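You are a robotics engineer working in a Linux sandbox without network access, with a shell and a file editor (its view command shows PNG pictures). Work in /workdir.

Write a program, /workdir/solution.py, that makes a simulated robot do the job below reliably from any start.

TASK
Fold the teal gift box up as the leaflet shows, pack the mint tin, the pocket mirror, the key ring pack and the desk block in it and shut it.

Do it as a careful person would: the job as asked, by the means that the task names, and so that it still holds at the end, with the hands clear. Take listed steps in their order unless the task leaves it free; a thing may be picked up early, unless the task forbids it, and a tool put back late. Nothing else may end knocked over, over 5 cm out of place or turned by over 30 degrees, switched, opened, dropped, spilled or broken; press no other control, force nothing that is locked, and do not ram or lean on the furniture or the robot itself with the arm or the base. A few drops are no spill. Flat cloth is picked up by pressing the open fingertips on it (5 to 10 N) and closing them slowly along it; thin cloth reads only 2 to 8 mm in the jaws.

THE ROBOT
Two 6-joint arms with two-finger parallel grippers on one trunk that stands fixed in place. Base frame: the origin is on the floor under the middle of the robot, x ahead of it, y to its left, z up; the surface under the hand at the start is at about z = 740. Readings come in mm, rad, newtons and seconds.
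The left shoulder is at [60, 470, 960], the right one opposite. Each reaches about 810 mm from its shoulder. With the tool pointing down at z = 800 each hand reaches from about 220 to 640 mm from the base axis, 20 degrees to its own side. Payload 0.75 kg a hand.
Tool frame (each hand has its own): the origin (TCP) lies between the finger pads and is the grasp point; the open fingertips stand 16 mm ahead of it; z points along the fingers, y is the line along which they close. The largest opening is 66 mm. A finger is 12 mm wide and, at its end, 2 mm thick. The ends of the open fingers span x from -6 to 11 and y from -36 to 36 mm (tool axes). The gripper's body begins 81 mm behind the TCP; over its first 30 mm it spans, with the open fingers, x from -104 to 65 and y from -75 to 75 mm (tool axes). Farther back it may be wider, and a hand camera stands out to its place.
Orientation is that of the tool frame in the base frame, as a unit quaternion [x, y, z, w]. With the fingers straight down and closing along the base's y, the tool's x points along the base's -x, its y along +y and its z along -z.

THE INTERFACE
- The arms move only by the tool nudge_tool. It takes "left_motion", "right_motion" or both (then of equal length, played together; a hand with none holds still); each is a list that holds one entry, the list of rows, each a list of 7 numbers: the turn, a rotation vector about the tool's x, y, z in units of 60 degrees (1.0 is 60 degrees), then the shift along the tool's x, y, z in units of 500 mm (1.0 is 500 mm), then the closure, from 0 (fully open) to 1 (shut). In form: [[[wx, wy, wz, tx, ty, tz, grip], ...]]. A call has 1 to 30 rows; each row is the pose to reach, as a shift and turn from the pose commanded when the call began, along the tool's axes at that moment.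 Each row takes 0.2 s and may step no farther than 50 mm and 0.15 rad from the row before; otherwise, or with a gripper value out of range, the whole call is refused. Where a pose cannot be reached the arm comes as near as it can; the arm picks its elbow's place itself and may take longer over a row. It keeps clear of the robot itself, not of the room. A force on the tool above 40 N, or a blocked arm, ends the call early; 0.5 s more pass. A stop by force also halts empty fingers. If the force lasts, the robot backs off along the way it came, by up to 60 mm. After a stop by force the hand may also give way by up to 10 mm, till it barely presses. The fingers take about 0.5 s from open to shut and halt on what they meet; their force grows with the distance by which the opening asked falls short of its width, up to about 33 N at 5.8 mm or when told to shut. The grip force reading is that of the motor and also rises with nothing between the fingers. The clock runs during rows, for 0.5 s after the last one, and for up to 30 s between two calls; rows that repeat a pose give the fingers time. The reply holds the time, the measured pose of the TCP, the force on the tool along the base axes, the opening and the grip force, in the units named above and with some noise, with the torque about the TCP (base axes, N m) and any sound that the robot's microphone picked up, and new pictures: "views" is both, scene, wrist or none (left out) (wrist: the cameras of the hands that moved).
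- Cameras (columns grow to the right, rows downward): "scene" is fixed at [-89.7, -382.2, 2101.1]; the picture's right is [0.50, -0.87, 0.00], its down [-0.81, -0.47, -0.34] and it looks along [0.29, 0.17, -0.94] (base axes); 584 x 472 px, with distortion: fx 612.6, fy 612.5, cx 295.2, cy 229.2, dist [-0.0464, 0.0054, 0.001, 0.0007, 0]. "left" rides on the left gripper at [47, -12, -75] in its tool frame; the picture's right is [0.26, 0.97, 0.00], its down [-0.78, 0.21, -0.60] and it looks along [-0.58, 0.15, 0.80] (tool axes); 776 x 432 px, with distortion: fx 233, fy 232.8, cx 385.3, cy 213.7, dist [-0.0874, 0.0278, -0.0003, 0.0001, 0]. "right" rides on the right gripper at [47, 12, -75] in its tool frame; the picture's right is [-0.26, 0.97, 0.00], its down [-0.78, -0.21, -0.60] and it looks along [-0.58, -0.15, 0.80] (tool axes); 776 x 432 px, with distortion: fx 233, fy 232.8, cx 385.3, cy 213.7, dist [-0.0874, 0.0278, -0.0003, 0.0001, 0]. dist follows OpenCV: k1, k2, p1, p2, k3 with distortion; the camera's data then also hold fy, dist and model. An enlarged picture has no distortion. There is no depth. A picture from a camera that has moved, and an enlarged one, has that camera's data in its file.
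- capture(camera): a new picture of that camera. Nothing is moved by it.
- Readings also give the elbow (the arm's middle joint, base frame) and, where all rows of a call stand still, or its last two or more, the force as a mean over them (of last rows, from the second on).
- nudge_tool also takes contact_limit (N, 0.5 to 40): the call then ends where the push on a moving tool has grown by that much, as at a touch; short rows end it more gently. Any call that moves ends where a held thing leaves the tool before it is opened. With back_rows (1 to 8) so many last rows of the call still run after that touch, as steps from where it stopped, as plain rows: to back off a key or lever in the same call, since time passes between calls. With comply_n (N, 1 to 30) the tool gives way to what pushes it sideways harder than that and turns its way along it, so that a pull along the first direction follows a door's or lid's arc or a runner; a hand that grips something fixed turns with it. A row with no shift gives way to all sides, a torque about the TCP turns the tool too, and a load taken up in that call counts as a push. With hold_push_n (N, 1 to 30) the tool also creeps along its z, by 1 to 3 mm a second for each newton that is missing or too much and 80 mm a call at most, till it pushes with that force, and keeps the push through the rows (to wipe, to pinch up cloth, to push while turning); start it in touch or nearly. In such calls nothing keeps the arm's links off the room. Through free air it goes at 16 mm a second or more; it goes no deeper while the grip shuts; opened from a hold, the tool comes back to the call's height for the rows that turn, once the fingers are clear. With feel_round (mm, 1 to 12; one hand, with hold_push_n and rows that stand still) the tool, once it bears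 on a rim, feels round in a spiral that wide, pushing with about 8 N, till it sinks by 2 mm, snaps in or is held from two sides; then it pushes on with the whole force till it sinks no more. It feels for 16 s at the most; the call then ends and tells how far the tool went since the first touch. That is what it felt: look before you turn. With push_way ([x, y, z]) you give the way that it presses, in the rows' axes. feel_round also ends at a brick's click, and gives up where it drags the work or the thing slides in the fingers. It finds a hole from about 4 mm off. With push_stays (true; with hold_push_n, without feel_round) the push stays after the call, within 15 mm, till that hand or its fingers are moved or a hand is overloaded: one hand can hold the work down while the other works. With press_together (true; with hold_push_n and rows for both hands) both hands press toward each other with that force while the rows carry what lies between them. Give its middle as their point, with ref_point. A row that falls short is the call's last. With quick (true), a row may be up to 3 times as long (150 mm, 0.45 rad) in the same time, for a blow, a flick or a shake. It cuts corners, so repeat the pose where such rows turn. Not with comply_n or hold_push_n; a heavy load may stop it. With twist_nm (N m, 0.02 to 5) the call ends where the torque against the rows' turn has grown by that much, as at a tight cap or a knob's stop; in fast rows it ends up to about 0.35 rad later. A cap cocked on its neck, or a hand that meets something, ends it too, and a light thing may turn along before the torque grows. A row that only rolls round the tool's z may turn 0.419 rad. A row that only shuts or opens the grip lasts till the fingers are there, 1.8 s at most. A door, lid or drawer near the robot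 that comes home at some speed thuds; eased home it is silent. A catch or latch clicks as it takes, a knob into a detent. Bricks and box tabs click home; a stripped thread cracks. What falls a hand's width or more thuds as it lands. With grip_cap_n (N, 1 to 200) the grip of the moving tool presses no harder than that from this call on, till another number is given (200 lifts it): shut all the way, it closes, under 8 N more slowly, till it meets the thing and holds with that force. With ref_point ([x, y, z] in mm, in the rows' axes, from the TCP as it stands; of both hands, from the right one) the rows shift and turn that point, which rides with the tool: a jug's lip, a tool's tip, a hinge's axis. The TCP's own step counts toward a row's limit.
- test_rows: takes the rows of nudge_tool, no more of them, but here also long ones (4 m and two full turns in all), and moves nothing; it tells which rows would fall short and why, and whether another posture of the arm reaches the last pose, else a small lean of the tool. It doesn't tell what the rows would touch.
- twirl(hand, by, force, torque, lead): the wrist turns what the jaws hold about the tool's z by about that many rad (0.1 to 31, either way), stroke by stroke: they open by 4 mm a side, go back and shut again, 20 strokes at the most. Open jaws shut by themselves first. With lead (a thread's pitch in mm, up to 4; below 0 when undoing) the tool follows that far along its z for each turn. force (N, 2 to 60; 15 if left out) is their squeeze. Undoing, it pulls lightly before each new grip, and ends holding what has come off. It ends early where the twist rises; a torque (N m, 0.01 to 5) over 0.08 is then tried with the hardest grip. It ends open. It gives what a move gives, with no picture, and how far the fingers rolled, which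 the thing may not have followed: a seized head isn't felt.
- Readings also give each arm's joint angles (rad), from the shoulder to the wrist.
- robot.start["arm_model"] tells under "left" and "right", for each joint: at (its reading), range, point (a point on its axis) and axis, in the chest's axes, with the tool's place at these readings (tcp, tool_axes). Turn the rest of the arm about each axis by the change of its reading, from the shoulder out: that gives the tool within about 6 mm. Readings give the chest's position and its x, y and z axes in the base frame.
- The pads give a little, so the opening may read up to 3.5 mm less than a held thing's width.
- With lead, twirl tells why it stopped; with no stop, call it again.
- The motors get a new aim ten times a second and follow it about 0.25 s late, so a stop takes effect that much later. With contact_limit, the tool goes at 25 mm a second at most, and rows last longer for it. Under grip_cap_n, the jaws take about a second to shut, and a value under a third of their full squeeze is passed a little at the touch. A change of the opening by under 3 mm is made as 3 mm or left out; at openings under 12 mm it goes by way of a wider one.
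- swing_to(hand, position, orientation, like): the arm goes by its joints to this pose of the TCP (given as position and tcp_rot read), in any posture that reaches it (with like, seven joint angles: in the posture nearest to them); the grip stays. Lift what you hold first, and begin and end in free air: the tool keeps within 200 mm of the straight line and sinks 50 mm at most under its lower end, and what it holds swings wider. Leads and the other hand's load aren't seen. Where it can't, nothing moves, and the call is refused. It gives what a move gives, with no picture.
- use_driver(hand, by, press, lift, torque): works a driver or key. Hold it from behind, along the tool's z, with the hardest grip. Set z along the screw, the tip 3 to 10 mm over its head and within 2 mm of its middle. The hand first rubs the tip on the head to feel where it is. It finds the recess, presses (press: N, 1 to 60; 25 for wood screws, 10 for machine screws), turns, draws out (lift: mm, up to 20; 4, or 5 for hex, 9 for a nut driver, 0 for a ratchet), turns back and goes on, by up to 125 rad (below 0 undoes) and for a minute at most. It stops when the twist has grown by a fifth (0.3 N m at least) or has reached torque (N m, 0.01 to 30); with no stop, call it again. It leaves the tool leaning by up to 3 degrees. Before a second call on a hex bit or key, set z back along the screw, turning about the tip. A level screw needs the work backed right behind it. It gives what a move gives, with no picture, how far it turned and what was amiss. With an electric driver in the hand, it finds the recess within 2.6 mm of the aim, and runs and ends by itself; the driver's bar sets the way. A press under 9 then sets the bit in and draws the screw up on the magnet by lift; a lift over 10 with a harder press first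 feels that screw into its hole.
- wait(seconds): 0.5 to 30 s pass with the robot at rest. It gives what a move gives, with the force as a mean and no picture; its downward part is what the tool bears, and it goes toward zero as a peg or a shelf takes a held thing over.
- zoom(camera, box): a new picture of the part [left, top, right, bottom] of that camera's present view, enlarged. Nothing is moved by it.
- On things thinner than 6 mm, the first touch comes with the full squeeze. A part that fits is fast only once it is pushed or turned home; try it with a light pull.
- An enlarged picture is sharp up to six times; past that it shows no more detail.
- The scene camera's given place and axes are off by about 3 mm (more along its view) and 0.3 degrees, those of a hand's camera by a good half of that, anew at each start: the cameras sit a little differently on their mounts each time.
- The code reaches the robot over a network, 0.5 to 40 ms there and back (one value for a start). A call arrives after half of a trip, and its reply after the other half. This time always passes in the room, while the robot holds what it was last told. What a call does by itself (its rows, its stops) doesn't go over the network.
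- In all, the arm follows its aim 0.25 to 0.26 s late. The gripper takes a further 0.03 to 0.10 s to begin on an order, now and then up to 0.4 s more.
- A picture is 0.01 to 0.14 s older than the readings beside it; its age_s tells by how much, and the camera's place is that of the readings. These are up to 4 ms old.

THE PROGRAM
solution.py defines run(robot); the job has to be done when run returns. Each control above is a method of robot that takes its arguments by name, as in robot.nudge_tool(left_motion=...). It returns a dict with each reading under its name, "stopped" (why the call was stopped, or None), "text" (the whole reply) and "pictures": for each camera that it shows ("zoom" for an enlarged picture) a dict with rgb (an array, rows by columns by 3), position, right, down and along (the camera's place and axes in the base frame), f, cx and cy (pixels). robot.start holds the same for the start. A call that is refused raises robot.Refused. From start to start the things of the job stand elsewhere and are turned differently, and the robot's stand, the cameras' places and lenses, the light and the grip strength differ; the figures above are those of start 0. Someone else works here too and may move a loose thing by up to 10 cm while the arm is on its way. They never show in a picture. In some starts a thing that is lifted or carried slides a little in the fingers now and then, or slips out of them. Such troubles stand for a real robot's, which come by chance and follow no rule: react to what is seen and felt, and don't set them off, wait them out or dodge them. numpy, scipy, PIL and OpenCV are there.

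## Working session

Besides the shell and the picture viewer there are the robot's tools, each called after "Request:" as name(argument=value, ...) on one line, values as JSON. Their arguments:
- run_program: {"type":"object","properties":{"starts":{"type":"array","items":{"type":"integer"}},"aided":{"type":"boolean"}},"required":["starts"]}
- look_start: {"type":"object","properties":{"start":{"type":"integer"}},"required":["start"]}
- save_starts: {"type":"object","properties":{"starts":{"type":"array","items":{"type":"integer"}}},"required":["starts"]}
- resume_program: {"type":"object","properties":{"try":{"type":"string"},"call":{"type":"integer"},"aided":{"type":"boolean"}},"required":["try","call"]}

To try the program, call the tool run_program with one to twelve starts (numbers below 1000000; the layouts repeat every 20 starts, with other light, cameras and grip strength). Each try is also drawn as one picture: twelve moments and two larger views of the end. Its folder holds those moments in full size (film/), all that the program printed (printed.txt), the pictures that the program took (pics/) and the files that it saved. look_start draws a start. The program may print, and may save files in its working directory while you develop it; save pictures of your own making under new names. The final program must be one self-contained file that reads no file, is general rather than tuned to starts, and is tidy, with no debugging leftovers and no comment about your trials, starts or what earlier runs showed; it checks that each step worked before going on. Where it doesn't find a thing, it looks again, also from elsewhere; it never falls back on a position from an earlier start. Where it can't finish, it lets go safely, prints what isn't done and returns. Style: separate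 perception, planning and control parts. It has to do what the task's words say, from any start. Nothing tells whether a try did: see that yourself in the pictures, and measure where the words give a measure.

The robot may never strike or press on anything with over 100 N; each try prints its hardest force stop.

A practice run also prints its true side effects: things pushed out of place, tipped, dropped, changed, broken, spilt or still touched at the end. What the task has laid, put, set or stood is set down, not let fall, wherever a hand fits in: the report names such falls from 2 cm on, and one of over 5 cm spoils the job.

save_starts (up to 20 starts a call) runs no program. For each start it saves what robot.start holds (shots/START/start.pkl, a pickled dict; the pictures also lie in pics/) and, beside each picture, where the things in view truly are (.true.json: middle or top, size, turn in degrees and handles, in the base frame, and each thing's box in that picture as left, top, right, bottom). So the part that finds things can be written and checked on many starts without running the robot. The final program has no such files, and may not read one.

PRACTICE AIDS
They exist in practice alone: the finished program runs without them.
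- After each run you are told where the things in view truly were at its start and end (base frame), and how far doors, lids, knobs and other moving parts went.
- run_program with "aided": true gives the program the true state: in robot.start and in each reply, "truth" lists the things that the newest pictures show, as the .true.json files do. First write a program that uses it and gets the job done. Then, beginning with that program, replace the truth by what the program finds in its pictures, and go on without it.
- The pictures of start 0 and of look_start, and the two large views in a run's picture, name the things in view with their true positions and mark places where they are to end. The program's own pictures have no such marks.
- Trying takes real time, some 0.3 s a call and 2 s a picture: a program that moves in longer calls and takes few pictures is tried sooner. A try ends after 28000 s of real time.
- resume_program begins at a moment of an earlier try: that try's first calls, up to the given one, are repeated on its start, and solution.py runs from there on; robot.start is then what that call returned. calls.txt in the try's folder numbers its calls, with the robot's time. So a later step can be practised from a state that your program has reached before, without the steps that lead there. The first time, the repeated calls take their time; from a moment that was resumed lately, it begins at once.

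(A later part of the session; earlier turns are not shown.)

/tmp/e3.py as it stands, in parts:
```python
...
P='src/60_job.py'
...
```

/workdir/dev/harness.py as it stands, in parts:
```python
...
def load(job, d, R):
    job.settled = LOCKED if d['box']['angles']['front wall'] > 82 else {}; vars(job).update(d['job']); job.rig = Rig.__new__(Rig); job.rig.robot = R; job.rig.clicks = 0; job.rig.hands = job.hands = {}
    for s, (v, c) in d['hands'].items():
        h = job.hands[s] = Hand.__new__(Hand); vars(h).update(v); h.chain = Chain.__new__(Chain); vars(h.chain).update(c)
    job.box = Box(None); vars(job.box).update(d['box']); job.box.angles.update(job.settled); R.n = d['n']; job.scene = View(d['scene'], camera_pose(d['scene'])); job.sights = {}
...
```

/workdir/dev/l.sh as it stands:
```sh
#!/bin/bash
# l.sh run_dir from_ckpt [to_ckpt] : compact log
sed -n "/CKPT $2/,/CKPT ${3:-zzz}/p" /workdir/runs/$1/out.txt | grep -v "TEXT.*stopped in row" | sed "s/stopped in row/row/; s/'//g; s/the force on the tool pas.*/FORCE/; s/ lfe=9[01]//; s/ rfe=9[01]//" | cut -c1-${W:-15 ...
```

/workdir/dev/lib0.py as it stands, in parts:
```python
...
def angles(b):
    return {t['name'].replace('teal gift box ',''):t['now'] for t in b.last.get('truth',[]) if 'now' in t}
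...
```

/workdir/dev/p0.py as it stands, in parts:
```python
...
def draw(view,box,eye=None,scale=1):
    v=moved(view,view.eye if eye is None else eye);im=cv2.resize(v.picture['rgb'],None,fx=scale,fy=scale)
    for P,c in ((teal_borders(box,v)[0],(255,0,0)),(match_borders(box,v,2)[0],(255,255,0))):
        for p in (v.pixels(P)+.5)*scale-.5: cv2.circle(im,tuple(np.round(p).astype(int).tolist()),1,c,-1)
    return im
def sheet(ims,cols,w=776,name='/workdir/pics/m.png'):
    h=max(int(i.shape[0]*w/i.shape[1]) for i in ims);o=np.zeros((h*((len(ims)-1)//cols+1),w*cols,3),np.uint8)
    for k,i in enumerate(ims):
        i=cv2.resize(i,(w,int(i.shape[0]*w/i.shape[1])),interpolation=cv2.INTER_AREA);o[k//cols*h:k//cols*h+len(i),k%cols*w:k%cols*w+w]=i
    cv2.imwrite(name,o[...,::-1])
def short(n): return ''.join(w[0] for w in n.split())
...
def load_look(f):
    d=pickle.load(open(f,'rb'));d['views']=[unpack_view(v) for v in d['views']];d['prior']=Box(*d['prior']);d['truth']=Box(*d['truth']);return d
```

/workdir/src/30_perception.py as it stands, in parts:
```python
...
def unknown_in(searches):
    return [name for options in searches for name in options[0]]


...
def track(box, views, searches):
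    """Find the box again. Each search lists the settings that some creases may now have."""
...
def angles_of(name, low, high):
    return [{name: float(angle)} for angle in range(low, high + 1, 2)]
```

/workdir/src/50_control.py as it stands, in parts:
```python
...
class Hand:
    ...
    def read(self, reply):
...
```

```bash
cd /workdir; cat dev/p0.py; cat dev/mont.py; cat > dev/e20.py <<'E'
exec(open('dev/p0.py').read())
ims=[]
for f in sys.argv[1:]:
    d=load_look(f)
    row=[]
    for v in d['views']:
        im=v.picture['rgb'];ev=np.dstack([(v.evidence<0)*255,(v.evidence>0)*255,v.seams*255]).astype(np.uint8)
        row+=[cv2.resize(x,(int(x.shape[1]*300/x.shape[0]),300)) for x in (im,ev)]
    ims.append(np.hstack(row))
W=max(i.shape[1] for i in ims)
cv2.imwrite('pics/m.png',np.vstack([np.pad(i,((0,0),(0,W-i.shape[1]),(0,0))) for i in ims])[...,::-1])
E
python3 dev/e20.py runs/067_start8/look_0344.pkl runs/067_start8/look_0351.pkl runs/067_start8/look_0780.pkl
```

```text
import os; os.environ['OPENBLAS_NUM_THREADS']='1'
import glob,pickle,json,time,sys
for f in sorted(glob.glob('/workdir/src/[123]*.py')): exec(open(f).read())
np.set_printoptions(precision=1,suppress=True,linewidth=200)
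def draw(view,box,eye=None,scale=1):
    v=moved(view,view.eye if eye is None else eye);im=cv2.resize(v.picture['rgb'],None,fx=scale,fy=scale)
    for P,c in ((teal_borders(box,v)[0],(255,0,0)),(match_borders(box,v,2)[0],(255,255,0))):
        for p in (v.pixels(P)+.5)*scale-.5: cv2.circle(im,tuple(np.round(p).astype(int).tolist()),1,c,-1)
    return im
def sheet(ims,cols,w=776,name='/workdir/pics/m.png'):
    h=max(int(i.shape[0]*w/i.shape[1]) for i in ims);o=np.zeros((h*((len(ims)-1)//cols+1),w*cols,3),np.uint8)
    for k,i in enumerate(ims):
        i=cv2.resize(i,(w,int(i.shape[0]*w/i.shape[1])),interpolation=cv2.INTER_AREA);o[k//cols*h:k//cols*h+len(i),k%cols*w:k%cols*w+w]=i
    cv2.imwrite(name,o[...,::-1])
def short(n): return ''.join(w[0] for w in n.split())
def unpack_view(t):
    p,eye,slack=t;p=dict(p);p['rgb']=cv2.imdecode(p['rgb'],1);return View(p,eye,slack)
def load_look(f):
    d=pickle.load(open(f,'rb'));d['views']=[unpack_view(v) for v in d['views']];d['prior']=Box(*d['prior']);d['truth']=Box(*d['truth']);return d
import sys
from PIL import Image, ImageDraw
def mont(fs,cols,out='/workdir/pics/m.png',scale=1):
    ims=[Image.open(f).convert('RGB') for f in fs]
    ims=[i.resize((int(i.width*scale),int(i.height*scale))) for i in ims]
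    w=max(i.width for i in ims);h=max(i.height for i in ims)
    W=Image.new('RGB',(w*cols,h*((len(ims)+cols-1)//cols)))
    for k,i in enumerate(ims):
        ImageDraw.Draw(i).text((3,3),fs[k].split('/')[-1],fill=(255,255,0))
        W.paste(i,(w*(k%cols),h*(k//cols)))
    W.save(out)
if __name__=='__main__':
    mont(sys.argv[3:],int(sys.argv[1]),scale=float(sys.argv[2]))
```

View /workdir/pics/m.png

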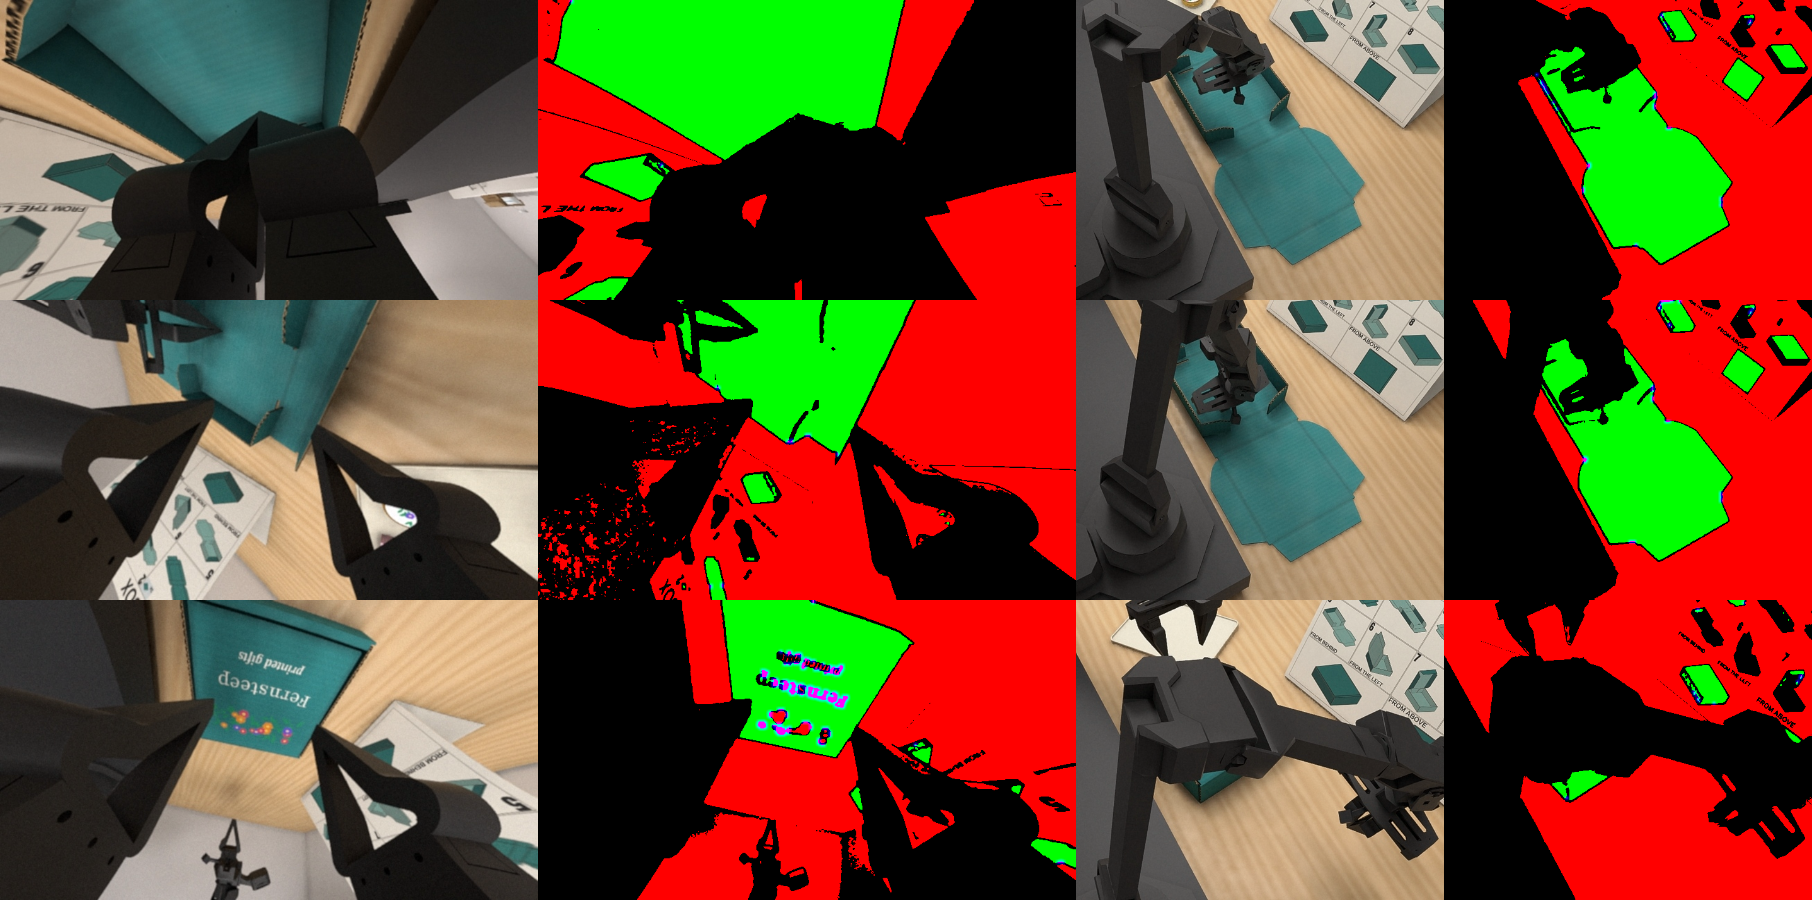

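```bash
cd /workdir; for s in 1 3 9 0 2 5 8 11 12 14 16 18; do echo "== $s $(grep CKPT runs/067_start$s/out.txt | awk '{printf "%s:%s/%s ", substr($2,1,10), $4, $6}')"; sed '/CKPT pack/,$d' runs/067_start$s/out.txt | grep -E "STOP" | cut -c1-140; done; grep -h "TEXT" runs/067_start*/out.txt | sed 's/.*TEXT [0-9]* //; s/[0-9]\+/N/g' | cut -c1-110 | sort | uniq -c | sort -rn | head
```

```text
== 1 find_blank:46/58 fold_far_s:104/188 fold_near_:181/340 fold_ears:275/527 raise_fron:348/681 lock_front:397/772 crease_lid:602/1242 raise_back:661/1379 pack:726/1490 
  STOP c136 ['fold_flap', 'pry', 'move'] stopped in row 6 (right hand): the force on the tool passed 
== 3 find_blank:46/56 fold_far_s:104/184 fold_near_:187/356 fold_ears:281/535 raise_fron:354/686 lock_front:403/774 crease_lid:579/1159 raise_back:638/1295 pack:703/1404 
== 9 find_blank:46/58 fold_far_s:110/205 fold_near_:168/326 fold_ears:256/495 raise_fron:329/645 lock_front:382/735 crease_lid:564/1116 raise_back:623/1250 pack:713/1401 shut:741/1478 
  STOP c372 ['lock_front', 'double_front', 'move'] stopped in row 7 (right hand): the force on the tool passed 
  STOP c637 ['pack', 'transfer'] the pocket mirror is not in the fingers
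== 0 find_blank:46/58 fold_far_s:123/231 fold_near_:181/356 fold_ears:269/526 raise_fron:341/671 lock_front:387/755 crease_lid:562/1135 raise_back:621/1271 pack:687/1383 
== 2 find_blank:46/58 fold_far_s:124/224 fold_near_:183/350 fold_ears:306/581 raise_fron:381/739 lock_front:429/829 crease_lid:605/1216 raise_back:664/1354 pack:729/1472 
  STOP c75 ['fold_flap', 'pry', 'move'] stopped in row 6 (right hand): the force on the tool passed 
  STOP c271 ['fold_ear', 'move', 'dev_send'] stopped in row 3 (right hand): the force on the tool passed 
  STOP c279 ['fold_ear', 'move', 'dev_send'] stopped in row 3 (right hand): the force on the tool passed 
  STOP c287 ['fold_ear', 'move', 'dev_send'] stopped in row 3 (right hand): the force on the tool passed 
== 5 find_blank:46/57 fold_far_s:123/231 fold_near_:182/362 fold_ears:270/533 raise_fron:343/685 lock_front:418/817 crease_lid:586/1182 raise_back:645/1319 pack:710/1434 
  STOP c362 ['lock_front', 'double_front', 'work_front'] stopped in row 30 (right hand): the force on the tool passed
== 8 find_blank:46/56 fold_far_s:125/237 fold_near_:212/410 fold_ears:300/579 raise_fron:360/700 lock_front:457/884 crease_lid:627/1247 raise_back:686/1380 pack:752/1491 
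== 11 find_blank:46/56 fold_far_s:116/209 fold_near_:176/338 fold_ears:264/509 raise_fron:337/659 
== 12 find_blank:46/56 fold_far_s:105/184 fold_near_:163/306 fold_ears:251/475 raise_fron:324/625 lock_front:370/710 crease_lid:548/1096 raise_back:607/1231 pack:697/1391 shut:725/1468 
  STOP c621 ['pack', 'transfer'] the pocket mirror is not in the fingers
== 14 find_blank:46/55 fold_far_s:127/239 fold_near_:230/441 fold_ears:318/612 raise_fron:391/764 lock_front:477/916 crease_lid:740/1426 raise_back:799/1561 pack:889/1722 shut:917/1798 
  STOP c156 ['fold_flap', 'pry', 'move'] stopped in row 6 (right hand): the force on the tool passed 
  STOP c169 ['fold_flap', 'pry', 'move'] stopped in row 6 (right hand): the force on the tool passed 
  STOP c424 ['lock_front', 'double_front', 'press_tabs'] stopped in row 2 (right hand): the force on the tool passed 
  STOP c827 ['pack', 'transfer'] the desk block is not in the fingers
== 16 find_blank:46/57 fold_far_s:105/188 fold_near_:164/313 fold_ears:269/497 raise_fron:342/649 lock_front:394/740 crease_lid:573/1141 raise_back:632/1278 pack:736/1461 
  STOP c233 ['fold_ear', 'move', 'dev_send'] stopped in row 3 (right hand): the force on the tool passed 
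  STOP c241 ['fold_ear', 'move', 'dev_send'] stopped in row 3 (right hand): the force on the tool passed 
  STOP c249 ['fold_ear', 'move', 'dev_send'] stopped in row 3 (right hand): the force on the tool passed 
  STOP c688 ['pack', 'transfer'] the key ring pack is not in the fingers
== 18 find_blank:46/56 fold_far_s:138/267 fold_near_:240/458 fold_ears:321/616 raise_fron:394/768 lock_front:442/855 crease_lid:639/1258 raise_back:698/1394 pack:763/1507 
  STOP c155 ['fold_flap', 'pry', 'move'] stopped in row 7 (right hand): the force on the tool passed 
  STOP c182 ['fold_flap', 'pry', 'move'] stopped in row 5 (right hand): the force on the tool passed 
  STOP c612 ['fold_flap', 'pinch_and_roll', 'move'] stopped in row 14 (right hand): the force on the tool passed
     31 ['stopped in row N (right hand): the force on the tool passed its limit at N N (the readings are from after th
     30 ['stopped in row N (right hand): the held thing left the tool; the commanded pose is now the measured one']
     11 ['heard: click, click']
     10 ['stopped in row N (left hand): the held thing left the tool; the commanded pose is now the measured one']
```

```bash
cd /workdir; W=150 dev/l.sh 067_start16 fold_near_side fold_ears | tail -14; awk -F'[c ]' '$2>=228 && $2<=262' runs/067_start16/trace.txt | cut -c1-110;  W=150 dev/l.sh 067_start2 fold_near_side fold_ears | tail -12; grep "TEXT 2[34]" runs/067_start16/out.txt | head -3
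```

```text
t406 c211 r [373 -217 180] e[0.0 -1.6 -0.0] z-0.9 [135, 428] lfe=81
t409 c214 r [374 -216 180] e[0.2 -0.9 0.0] z0.6 [83, 425] lbe=-11
t424 c221 r [374 -216 180] e[0.6 -1.1 -0.2] z0.1 [80, 406] lbe=55
t439 c228 r [376 -214 179] e[1.3 -1.1 -0.3] z-0.5 [101, 409] lbe=70
t442 c231 r [375 -213 179] e[0.2 0.1 -0.3] z-1.2 [162, 519] rbe=9(-27!)
  STOP c233 [fold_ear, move, dev_send] row 3 (right hand): FORCE
t451 c239 r [378 -213 179] e[0.6 -1.5 -0.4] z-0.8 [112, 592] rbe=3(-23!)
  STOP c241 [fold_ear, move, dev_send] row 3 (right hand): FORCE
t458 c247 r [380 -212 179] e[-0.1 -0.6 -0.1] z-1.2 [123, 544] rbe=13(-23!)
  STOP c249 [fold_ear, move, dev_send] row 3 (right hand): FORCE
t467 c255 r [382 -212 179] e[1.0 -1.4 -0.3] z-0.2 [125, 514] rbe=-24
t483 c262 r [383 -209 179] e[1.1 -1.0 -0.2] z0.1 [231, 477] rs=77(88!) lfe=85(81!) rbe=58(53!)
t497 c269 r [382 -208 179] e[0.3 -1.7 -0.2] z0.0 [269, 486] lfe=85(81!) rbe=77
CKPT fold_ears call 269 t 497 wall 1517 cpu 36
c229 fold_ear/travel r e[-0.7 0.8 1.8] F[4 1 -2] w65.9 s0
c232 fold_ears/fold_ear r e[-3.5 -1.4 -2.8] F[-3 -0 1] w62.9 s0
c233 fold_ears/fold_ear r e[0.0 0.0 0.0] F[-0 0 4] w62.9 s0
c234 guard/withdraw r e[3.4 1.7 4.7] F[-0 0 -3] w65.9 s0
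c235 guard/withdraw r e[1.4 1.8 4.1] F[1 -0 -2] w65.9 s0
c237 fold_ear/travel r e[-1.2 -0.9 -1.1] F[1 0 1] w65.9 s0
c240 fold_ears/fold_ear r e[-2.0 -0.9 -1.6] F[0 -0 1] w62.9 s0
c241 fold_ears/fold_ear r e[0.0 0.0 0.0] F[-1 1 6] w63.2 s2
c242 guard/withdraw r e[3.5 1.6 7.3] F[0 -0 -2] w65.9 s0
c243 guard/withdraw r e[2.0 0.7 5.5] F[0 0 -2] w65.9 s0
c245 fold_ear/travel r e[-1.0 -2.0 -0.3] F[0 1 1] w65.9 s0
c248 fold_ears/fold_ear r e[-1.5 -2.9 -0.9] F[-1 1 3] w62.9 s0
c249 fold_ears/fold_ear r e[0.0 0.0 0.0] F[0 0 5] w62.9 s0
c250 guard/withdraw r e[3.8 2.6 6.9] F[-0 2 -2] w65.9 s0
c251 guard/withdraw r e[2.1 1.3 5.3] F[1 -0 -3] w65.9 s0
c253 fold_ear/travel r e[-2.5 -1.2 -1.3] F[1 -1 1] w65.9 s0
c256 fold_ears/fold_ear r e[-1.3 -1.3 -1.9] F[0 -0 2] w62.9 s0
c257 fold_ears/fold_ear r e[-1.5 -5.6 1.1] F[-5 -7 23] w7.3 s0
c259 fold_ears/fold_ear r e[-0.9 0.8 1.5] F[-0 1 -3] w37.8 s0
c260 fold_ear/travel r e[0.3 -1.0 2.3] F[-1 -0 -3] w65.9 s0
t503 c259 r [371 -211 180] e[3.4 1.4 0.4] z1.7 [90, 451] lbe=52
t517 c266 r [375 -207 180] e[3.4 2.3 0.4] z1.2 [99, 485] lbe=68
t520 c269 r [376 -206 179] e[4.0 3.6 0.2] z-0.7 [120, 485] rbe=5(-15!)
  STOP c271 [fold_ear, move, dev_send] row 3 (right hand): FORCE
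t529 c277 r [379 -204 179] e[3.7 3.3 0.4] z-0.9 [122, 403] rbe=10(-13!)
  STOP c279 [fold_ear, move, dev_send] row 3 (right hand): FORCE
t537 c285 r [383 -202 179] e[3.7 3.3 0.5] z-1.0 [111, 359] rs=78(73!) rbe=12(-12!)
  STOP c287 [fold_ear, move, dev_send] row 3 (right hand): FORCE
t549 c293 r [432 -272 154] e[0.7 2.9 0.7] z-0.7 [63, 180] rs=70(63!)
t565 c299 r [371 -210 180] e[4.6 2.3 0.3] z-1.0 [154, 421] rbe=-10
t581 c306 r [374 -207 180] e[4.9 2.3 0.3] z1.1 [190, 400] rs=64(80!) rbe=65(51!)
CKPT fold_ears call 306 t 581 wall 1694 cpu 41
  TEXT 233 ['stopped in row 3 (right hand): the force on the tool passed its limit at 60 N (the readings are from after the stop); the commande']
  TEXT 241 ['stopped in row 3 (right hand): the force on the tool passed its limit at 60 N (the readings are from after the stop); the commande']
  TEXT 249 ['stopped in row 3 (right hand): the force on the tool passed its limit at 64 N (the readings are from after the stop); the commande']
```

```bash
cd /workdir; cat > dev/e21.py <<'E'
exec(open('dev/p0.py').read())
ims=[]
for f in sys.argv[1:]:
    d=load_look(f);fit=track(d['prior'],d['views'],d['searches'])
    print({short(n):(round(fit.box.angles[n]),round(d['truth'].angles[n])) for n in unknown_in(d['searches'])},fit.matches)
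    ims+=[draw(v,fit.box,e) for v,e in zip(d['views'],fit.eyes)]
sheet(ims,2,w=640)
E
python3 dev/e21.py runs/067_start16/look_0231.pkl runs/067_start2/look_0269.pkl; for r in runs/064_start* runs/067_start*; do echo -n "${r:5}: "; sed -n '/CKPT fold_near_side/,/CKPT fold_ears/p' $r/out.txt | grep -oE "[lr][fb]e=[-0-9]+(\([-0-9]+!\))?" | tr '\n' ' ' | cut -c1-190; echo; done
```

```text
{'rbe': (-16, -27)} [161, 506]
{'rbe': (4, -15)} [114, 462]
064_start0: rfe=-29 rfe=62 rfe=77 rfe=88 lfe=-21 lfe=56 lfe=72 lfe=81 lbe=-21 lbe=53 lbe=71 rbe=-28 rbe=53 lfe=84(80!) rbe=72 

064_start1: 
064_start10: rfe=-24 rfe=62 rfe=80 lfe=-12 lfe=53 lfe=72 lfe=80 lbe=-13 lbe=52 lbe=71 rbe=-22 rbe=54 rbe=73 

064_start13: rfe=-13 rfe=60 rfe=80 lfe=-12 lfe=55 lfe=73 lfe=81 rbe=-9(-13!) lbe=-13 rbe=-7(-13!) lbe=58 rbe=-5(-13!) lbe=72 rbe=-12 rbe=58 rbe=76 

064_start17: rfe=-31 rfe=60 rfe=78 rfe=86 lfe=-17 lfe=52 lfe=71 lfe=81 lbe=-16 lbe=53 lbe=68(72!) rbe=-30 rbe=53 lfe=85(81!) rbe=74 

064_start3: lfe=-16(-8!) rfe=-23 rfe=55 rfe=77 rfe=86 lfe=-9 lfe=54 lfe=71 lfe=80 lbe=-22 lbe=57 lbe=73 rbe=-23 rbe=53 rbe=75 

064_start4: rfe=-18 rfe=55 rfe=78 rfe=86 lfe=-24 lfe=56 lfe=72 lfe=81 lbe=-30 lbe=55 lbe=71 rbe=-17 rbe=55 rbe=76 

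064_start6: rfe=-40 rfe=60 rfe=82(75!) rfe=76 rfe=86 lfe=-26 lfe=54 lfe=73 lfe=81 lbe=-25 lbe=52 lbe=70 rbe=-39 rbe=55 rbe=74 

064_start7: rfe=-35 rfe=61 rfe=80 lfe=-24 lfe=56 lfe=73 lfe=81 lbe=-23 lbe=56 lbe=70 rbe=-33 rbe=54 rbe=73 

064_start9: 
067_start0: rfe=-26 rfe=58 rfe=77 rfe=86 lfe=-16 lfe=53 lfe=71 lfe=81 lbe=-16 lbe=52 lbe=71 rbe=-25 rbe=55 rbe=73 

067_start1: lfe=-22(-7!) rfe=-20 rfe=58 rfe=78 rfe=88 lfe=-16 lfe=54 lfe=72 lfe=87(80!) lfe=81 lbe=-26 lbe=54 lbe=69 rbe=-18 lbe=67(72!) rbe=56 rbe=74 

067_start11: rfe=-16 rfe=61 rfe=79 lfe=-16 lfe=53 lfe=74 lfe=80 lbe=-16 lbe=54 lbe=67(70!) rbe=-15 rbe=52 rbe=72 

067_start12: rfe=-33 rfe=62 rfe=78 rfe=88 lfe=-17 lfe=53 lfe=72 lfe=81 lbe=-16 lbe=52 lbe=69 rbe=-32 rbe=50 rbe=76 

067_start14: rfe=-35 rfe=61 rfe=79 rfe=86 lfe=-28 lfe=51 lfe=71 lfe=79 lbe=-27 lbe=54 lbe=70 rbe=-33 rbe=55 rbe=75 

067_start16: rbe=-19(-27!) rfe=-27 rbe=-18(-27!) rfe=62 rbe=-18(-27!) rfe=79 lfe=-12 lfe=55 lfe=72 lfe=81 lbe=-11 lbe=55 lbe=70 rbe=9(-27!) rbe=3(-23!) rbe=13(-23!) rbe=-24 lfe=85(81!) rbe=58(53!) lfe=85

067_start18: rfe=-24 rfe=61 rfe=81 lfe=-24 lfe=51 lfe=72 lfe=81 lbe=-32 lbe=52 lbe=69 rbe=-23 rbe=52(54!) rbe=75 

067_start2: rfe=-15 rfe=60 rfe=78 rfe=87 lfe=-22 lfe=51 lfe=72 lfe=80 lbe=-22 lbe=52 lbe=68 rbe=5(-15!) rbe=10(-13!) rbe=12(-12!) rbe=-10 rbe=65(51!) 

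067_start3: rfe=-13 rfe=57 rfe=78 rfe=86 lfe=-15 lfe=54 lfe=71 lfe=81 lbe=-20 lbe=59 lbe=74 rbe=-14 rbe=53 rbe=75 

067_start5: rfe=-22 rfe=61 rfe=77 rfe=86 lfe=-11 lfe=52 lfe=72 lfe=81 lbe=-11 lbe=54 lbe=69 rbe=-21 rbe=56 rbe=75 

067_start8: rfe=-34 rfe=59 rfe=77 rfe=87 lfe=-16 lfe=56 lfe=72 lfe=81 lbe=-16 lbe=53 lbe=71 rbe=-32 rbe=58 rbe=74 

067_start9: rfe=-27 rfe=59 rfe=79 rfe=86 lfe=-15 lfe=54 lfe=71 lfe=80 lbe=-14 lbe=56 lbe=70 rbe=-25 rbe=53 rbe=76 
```

View /workdir/pics/m.png

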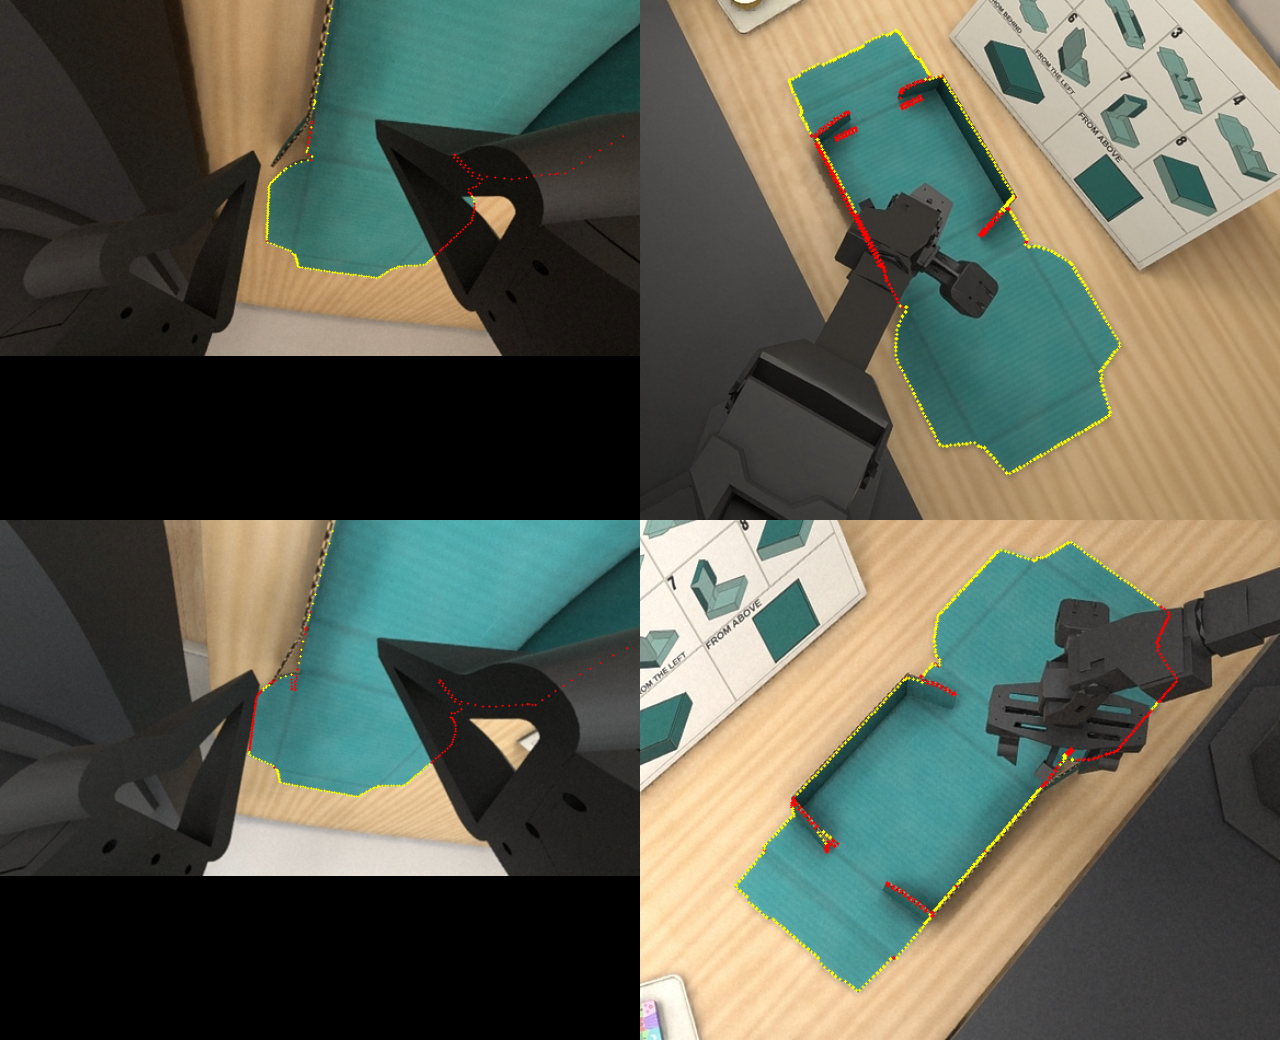

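```bash
cd /workdir; nproc; cat > dev/e22.py <<'E'
exec(open('dev/p0.py').read())
from multiprocessing import Pool
cv2.setNumThreads(1)
def one(f):
    d=pickle.load(open(f,'rb'));U=unknown_in(d['searches'])
    if len(U)!=1 or not U[0].endswith('ear') or d['truth'][1][U[0]]>0: return
    d=load_look(f);n=U[0];out=[d['truth'].angles[n],d['prior'].angles[n]]
    for S in (d['searches'],[angles_of(n,-44,-10)],[]):
        out.append(track(d['prior'],d['views'],S).box.angles[n])
    return f[5:],short(n),np.array(out)
F=sorted(glob.glob('runs/06[47]_*/look_0[123]*.pkl'))
with Pool(os.cpu_count()) as P: R=[r for r in P.map(one,F) if r]
print(len(R))
for r in R:
    if np.abs(r[2][1:]-r[2][0]).max()>5: print(r[0],r[1],r[2].round())
E
python3 dev/e22.py
```

```text
2
86
064_start13/look_0253.pkl rbe [-13.  -5. -11. -11.  -3.]
067_start16/look_0231.pkl rbe [-27. -26. -16. -16. -26.]
067_start16/look_0239.pkl rbe [-23.   9.   6. -12.   9.]
067_start16/look_0247.pkl rbe [-23.   3.  14. -16.   1.]
067_start16/look_0255.pkl rbe [-23.  13. -28. -28.  11.]
067_start2/look_0269.pkl rbe [-15. -14.   4. -14. -14.]
067_start2/look_0277.pkl rbe [-13.   5.  11. -12.   4.]
067_start2/look_0285.pkl rbe [-12.  10.   7. -13.  10.]
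067_start2/look_0299.pkl rbe [-10.  12. -10. -10.  12.]
```

```bash
cd /workdir; cat > dev/e23.py <<'E'
exec(open('dev/p0.py').read())
from multiprocessing import Pool
cv2.setNumThreads(1)
N=('front wall','wall top','inner wall')
def one(f):
    d=pickle.load(open(f,'rb'));U=unknown_in(d['searches'])
    if 'front wall' not in U or d['side']!='left': return
    d=load_look(f);out=[[d['truth'].angles[n] for n in N]]
    shapes=[(w,t,i) for w in range(0,70,3) for t,i in ((12,55),(15,72),(35,74)) if w>34 or t<20]+[(90,84,95)]
    P=d['prior']
    for S in (d['searches'],[[dict(zip(N,s)) for s in shapes]]+list(d['searches'][1:])):
        b=track(P,d['views'],S).box;out.append([b.angles[n] for n in N])
    return f[5:],np.array(out)
F=sorted(glob.glob('runs/06[47]_*/look_0[2345]*.pkl'))
with Pool(os.cpu_count()) as P: R=[r for r in P.map(one,F) if r]
print(len(R))
for r in R:
    if np.abs(r[1][1:,0]-r[1][0,0]).max()>5: print(r[0],*r[1].round())
E
python3 dev/e23.py
```

```text
96
064_start13/look_0341.pkl [ 0. 14. 53.] [ 8.  7. 49.] [ 8.  8. 48.]
064_start3/look_0329.pkl [ 0. 13. 55.] [-6. 46. 29.] [-1. 23. 47.]
064_start6/look_0368.pkl [ 0. 17. 50.] [-7. 26. 50.] [ 1. 16. 50.]
067_start11/look_0366.pkl [57. -1. 54.] [51.  7. 56.] [51.  8. 55.]
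067_start8/look_0351.pkl [ 1. 16. 52.] [36. 15. 72.] [-0. 12. 56.]
067_start8/look_0359.pkl [ 0. 12. 52.] [36. 35. 74.] [-1.  9. 55.]
067_start8/look_0377.pkl [ 0. 12. 52.] [34. 35. 74.] [-0. 10. 54.]
067_start8/look_0415.pkl [ 0. 12. 70.] [40. 12. 56.] [ 2. 18. 63.]
```

```bash
cd /workdir; cat dev/p1.py | head -30; for s in 1 3 9 0 2 5 8 11 12 14 16 18; do echo -n "$s: "; for st in "find_blank fold_far_side ls" "fold_far_side fold_near_side rs" "lock_front crease_lid_flaps llw|rlw|lf"; do set -- $st; sed -n "/CKPT $1/,/CKPT $2/p" runs/067_start$s/out.txt | grep -oE " ($3)=[-0-9]+(\([-0-9]+!\))?|STOP" | sed 's/ l[sl]w\?=/ /; s/ r[sl]w\?=/ /; s/ lf=/ f/' | tr -d '\n'; echo -n " |"; done; echo; done
```

```text
import sys,re,glob
# compact view of each pry / pinch in a run
for d in sys.argv[1:]:
    looks={}
    for l in open(f'runs/{d}/out.txt'):
        m=re.match(r't\d+ c(\d+) . \[(.*?)\].*\] (.*)$',l)
        if m: looks[int(m[1])]=(m[2],m[3])
    print('==',d); cur=[]
    ev=[(int(l.split()[0][1:]),l) for l in open(f'runs/{d}/trace.txt')]+[(c,None) for c in looks]
    for c,l in sorted(ev,key=lambda e:e[0]):
        if l is None:
            if cur: print('  ',' '.join(cur),'=>',' '.join(re.sub(r'\(.*?\)','',w) if 0 else w for w in looks[c][1].split() if not w.startswith(('lfe','rbe','lbe','rfe'))),); cur=[]
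            continue
        m=re.match(r'c\d+ fold_flap/(pry|pinch_and_roll|fold_over) r e\[(\S+) (\S+) (\S+)\] F\[\S+ \S+ (\S+)\] w(\S+) s(\S+)',l)
        if m:
            if not cur: cur=['c%d %s'%(c,m[1][:4])]
            if abs(float(m[5]))>4 or float(m[7])>3: cur.append('%.0f/%s/%s'%(float(m[6]),m[7],m[5]))
1:  11(7!) 29 76 90 | 21STOP 25 44 72 88 | 9 30 70 89 20 40 66 66 66 67 94 f27 f45 f69 |
3:  6 30 74 90 | 1 25 43 71 87 | 8 28(32!) 69 86 93 7 28 80 95 f17 f40 f72 |
9:  8 29 74 88 | 6 31 74 89 | 11 26(30!) 42(46!) 67(70!) 95 22(26!) 42(45!) 68 94 f20 f44 f72 |
0:  11(7!) 26 49 79 88 | 5 28 76(78!) 89 | 11(8!) 25(29!) 44(47!) 79 94 4(7!) 28(31!) 75(79!) 93 f26 f48 f71 |
2:  11(7!)STOP 11 27(31!) 78 89 | -1(6!) 28 78 87 | 10(3!) 17(22!) 39(42!) 78 94 2(8!) 28(32!) 80 93 f21 f42 f71 |
5:  12(7!) 26 43 73 88 | 22(25!) 42 70 89 | 12(9!) 29 68 94 22(25!) 42 69 94 f27 f47 f71 |
8:  4(0!) 11(8!) 27 45 79 89 | -1(3!) -2(3!) 24 44 73 88 | 11 28 78 91 2 26 45 77 93 f26 f46 f70 |
11:  12(7!) 24(27!) 44 73 88 | 24 42 71 87 | |
12:  9 29 74 88 | 5 28 71 89 | 9 27(30!) 47 69 86 94 22(25!) 41 66 91 f29(25!) f79 |
14:  12(0!) 9 24(28!) 52 77 91 | 2(8!)STOP 3(9!)STOP 2(10!) 32 78 83 80(93!) 92 | 6(1!) 8(2!) 12 29(32!) 77 94 2 23(27!) 43(46!) 77(80!) 92 f10 f35 f71 |
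16:  8 29 74 88 | 5 30 73 86 | 9(6!) 28 83 93 22 42 65 67 89 f26 f46 f72 |
18:  8(3!) 19(22!) 40 79 85 93 |STOP 2 3STOP 4 25 44 79 89 | 11(8!) 26(30!) 46(49!) 78 93 4 27(31!) 76(79!) 94 f0 f27STOP f51 f51 f72 |
```

```bash
cd /workdir; for s in 9 14 16; do echo == $s; W=150 dev/l.sh 067_start$s raise_back pack | grep -v "packed?" | grep -v "^t" ; done; grep -B4 -A3 "^c637" runs/067_start9/trace.txt | cut -c1-100;  grep -B4 -A3 "^c827" runs/067_start14/trace.txt | cut -c1-100; grep -B4 -A3 "^c688" runs/067_start16/trace.txt | cut -c1-100; cat src/35_items.py | sed -n 1,50p
```

```text
== 9
CKPT raise_back call 623 t 1250 wall 3796 cpu 62
  c632 survey pock 0.52 [-2 0 10] desk 0.38 [0 -2 4] mint 0.56 [2 0 2] key  0.55 [0 -2 -2]
  c634 near pock 0.64 [1 -2 10]
  STOP c637 [pack, transfer] the pocket mirror is not in the fingers
  c657 survey pock 0.49 [-1 -3 -9] desk 0.44 [-2 -2 -1] mint 0.53 [0 -2 2] key  0.54 [0 0 -3]
  c659 near pock 0.64 [0 -4 -9]
  c673 near desk 0.58 [0 -4 1]
  c687 near mint 0.65 [3 -4 -1]
  c701 near key  0.67 [2 -3 0]
CKPT pack call 713 t 1401 wall 4148 cpu 83
== 14
CKPT raise_back call 799 t 1561 wall 4642 cpu 77
  c808 survey pock 0.54 [-4 -2 10] desk 0.47 [0 0 4] mint 0.44 [-4 0 -3] key  0.39 [12 2 -2]
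  c810 near pock 0.78 [-2 1 10]
  c824 near desk 0.62 [-2 0 2]
  STOP c827 [pack, transfer] the desk block is not in the fingers
  c847 survey pock 0.73 [3 0 0] desk 0.46 [0 0 4] mint 0.49 [-1 -1 2] key  0.42 [-5 1 3]
  c849 near desk 0.65 [0 1 2]
  c863 near mint 0.57 [-1 1 0]
  c877 near key  0.75 [-2 2 -1]
CKPT pack call 889 t 1722 wall 5003 cpu 98
== 16
CKPT raise_back call 632 t 1278 wall 3896 cpu 68
  c641 survey pock 0.54 [2 -1 3] desk 0.49 [0 0 2] mint 0.49 [13 -104 -10] key  0.51 [-17 107 6]
  c643 near pock 0.68 [-2 -2 3]
  c657 near desk 0.64 [-2 -2 0]
  c671 near mint 0.45 [13 -104 -11]
  c685 near key  0.45 [-12 334 -2]
  STOP c688 [pack, transfer] the key ring pack is not in the fingers
  c708 survey pock 0.73 [-1 -1 -8] desk 0.36 [2 -3 0] mint 0.52 [0 -2 0] key  0.63 [-2 -1 1]
  c710 near key  0.41 [1 -2 -1]
  c724 near mint 0.65 [-2 -1 0]
CKPT pack call 736 t 1461 wall 4322 cpu 94
c631 survey/travel l e[0.8 -0.5 2.1] F[4 -3 0] w65.9 s0
c633 transfer/travel l e[0.4 0.6 0.1] F[1 -0 0] w65.9 s0
c635 pack/transfer l e[-1.4 -0.9 0.0] F[0 1 2] w65.9 s0
c636 transfer/trim l e[-0.5 -1.5 -0.1] F[0 -0 1] w65.9 s0
c637 pack/transfer l e[0.3 -0.5 -0.4] F[-1 0 1] w0.0 s2
c638 guard/withdraw l e[-0.2 -0.9 1.2] F[-1 -0 -2] w0.0 s2
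c639 guard/withdraw l e[0.1 -0.6 2.2] F[3 -3 -1] w0.0 s3
c641 overlook/travel l e[-3.1 0.6 2.6] F[-3 7 -1] w65.9 s0
c820 overlook/travel l e[2.3 1.5 1.1] F[0 1 -3] w64.4 s0
c823 transfer/travel l e[2.6 0.1 0.6] F[3 -1 -2] w64.4 s0
c825 pack/transfer l e[0.8 0.7 -2.0] F[-0 -1 1] w64.4 s0
c826 transfer/trim l e[2.3 0.1 1.9] F[3 -2 -3] w64.4 s0
c827 pack/transfer l e[1.3 1.1 -0.7] F[-2 3 3] w0.0 s21
c828 guard/withdraw l e[1.3 -0.9 1.8] F[1 -1 -3] w0.0 s21
c829 guard/withdraw l e[0.0 0.6 1.1] F[-0 -1 -2] w0.0 s21
c831 overlook/travel l e[-3.9 0.2 1.9] F[-4 8 -1] w65.5 s0
c681 overlook/travel l e[-0.2 2.9 -1.1] F[2 -5 -1] w65.6 s0
c684 transfer/travel l e[0.2 -2.3 0.3] F[3 -1 -2] w65.6 s0
c686 pack/transfer l e[-0.5 -0.6 -2.3] F[2 -1 2] w65.6 s0
c687 transfer/trim l e[-0.6 -0.8 0.5] F[4 -2 -3] w65.6 s0
c688 pack/transfer l e[0.3 -0.2 -1.2] F[0 0 8] w0.0 s2
c689 guard/withdraw l e[-2.2 0.1 -0.7] F[2 -1 -2] w0.0 s0
c690 guard/withdraw l e[-0.8 -0.3 -0.8] F[-1 1 -2] w0.0 s0
c692 overlook/travel l e[-3.9 -1.0 1.5] F[-5 7 -1] w65.9 s0


# ============================================================================
# Perception: the items
#
# Glare washes their colours out, so they are told by the outlines of their
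# tops. An item's frame has x across its narrow way.
# ============================================================================

Item = namedtuple('Item', 'width length spin slot')
Sight = namedtuple('Sight', 'score x y yaw')
ITEMS = {'pocket mirror': Item(56, 56, 30, (-33, 22)),
         'desk block': Item(46, 46, 90, (39, 26)),
         'mint tin': Item(44, 59, 180, (-39, -47)),
         'key ring pack': Item(42, 70, 180, (39, -43))}
ITEM_BOTTOM, ITEM_TOP = TABLE + 3.5, TABLE + 20
DIRECTIONS = 18
CLEARLY_SEEN, FAINTLY_SEEN = 0.4, 0.29


def item_outline(item):
    """Points on the four sides of an item's top, and the headings of their normals."""
    shares = np.linspace(-0.42, 0.42, 10)
    if item.spin < 90:
        normals = 90 * (np.arange(4)[:, None] + shares)
        return item.width / 2 * np.exp(1j * np.radians(normals)), normals
    across, along = item.width / 2 + 1j * item.length * shares, item.width * shares + 0.5j * item.length
    return np.array([across, along, -across, -along]), np.repeat([[0], [90], [0], [90]], len(shares), 1)


def finger_mask(view):
    """The dark parts of a hand camera's picture that reach its lower edge."""
    dark = cv2.morphologyEx((view.colours.max(2) < 75).astype(np.uint8), cv2.MORPH_OPEN, np.ones((5, 5)))
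    labels = cv2.connectedComponents(dark)[1]
    fingers = np.isin(labels, labels[-1][labels[-1] > 0]).astype(np.uint8)
    return cv2.dilate(fingers, np.ones((7, 7)))


def edge_maps(view, grid, pitch):
    """How clear an edge runs across each direction at the grid's points, and which of them show."""
    pixels = view.pixels(grid)
    shown = sample(1 - finger_mask(view).astype(np.float32), pixels) > 0.99
    shown = cv2.erode(shown.astype(np.uint8), np.ones((3, 3))) > 0
    top = cv2.GaussianBlur(sample(view.colours, pixels), (0, 0), 0.7)
    dy, dx = np.gradient(top, pitch, axis=(0, 1))
    xx, xy, yy = ((a * b).mean(2) for a, b in ((dx, dx), (dx, dy), (dy, dy)))
    maps = []
    for angle in np.arange(DIRECTIONS) * 180 / DIRECTIONS:
        power = np.abs(xx * cos(angle) ** 2 + xy * sin(2 * angle) + yy * sin(angle) ** 2)
        strength = np.sqrt(power)
```

```bash
cd /workdir; python3 dev/e21.py runs/067_start8/look_0780.pkl runs/067_start8/look_0792.pkl; python3 - <<'E'
import pickle,glob,numpy as np
for s in range(20):
    d=pickle.load(open(f'shots/{s}/start.pkl','rb'));print(np.round(d['pictures']['scene']['position']).astype(int),end=' ')
E
cp src/40_planning.py /tmp/40.bak; cp src/60_job.py /tmp/60.bak; cat dev/ed.py
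```

```text
{'bw': (87, 87), 'l': (96, 94)} [115, 23]
{'bw': (86, 87), 'l': (96, 94)} [112, 23]
[ -90 -382 2101] [ -73  169 1626] [ 204  140 1795] [-310  397 1889] [-248  339 1495] [ -35  178 2062] [ -40  265 1618] [-141  451 1425] [  36 -775 1598] [-108 -419 2123] [ 236 -208 1831] [  15 -483 2066] [  91 -278 1830] [ 143 -589 1630] [ 291  348 1753] [-372  573 1632] [ 155 -410 1772] [   9 -302 2116] [  98 -252 1833] [ 117 -336 1832] def sub(path, *pairs):
    s = open('/workdir/' + path).read()
    for a, b in zip(pairs[::2], pairs[1::2]):
        assert s.count(a) == 1, (s.count(a), a)
        s = s.replace(a, b)
    open('/workdir/' + path, 'w').write(s)
def between(path, start, end, new):
    s = open('/workdir/' + path).read()
    assert s.count(start) == 1, (s.count(start), start)
    i = s.index(start); j = s.index(end, i + 1) if end else len(s)
    open('/workdir/' + path, 'w').write(s[:i] + new + s[j:])
```

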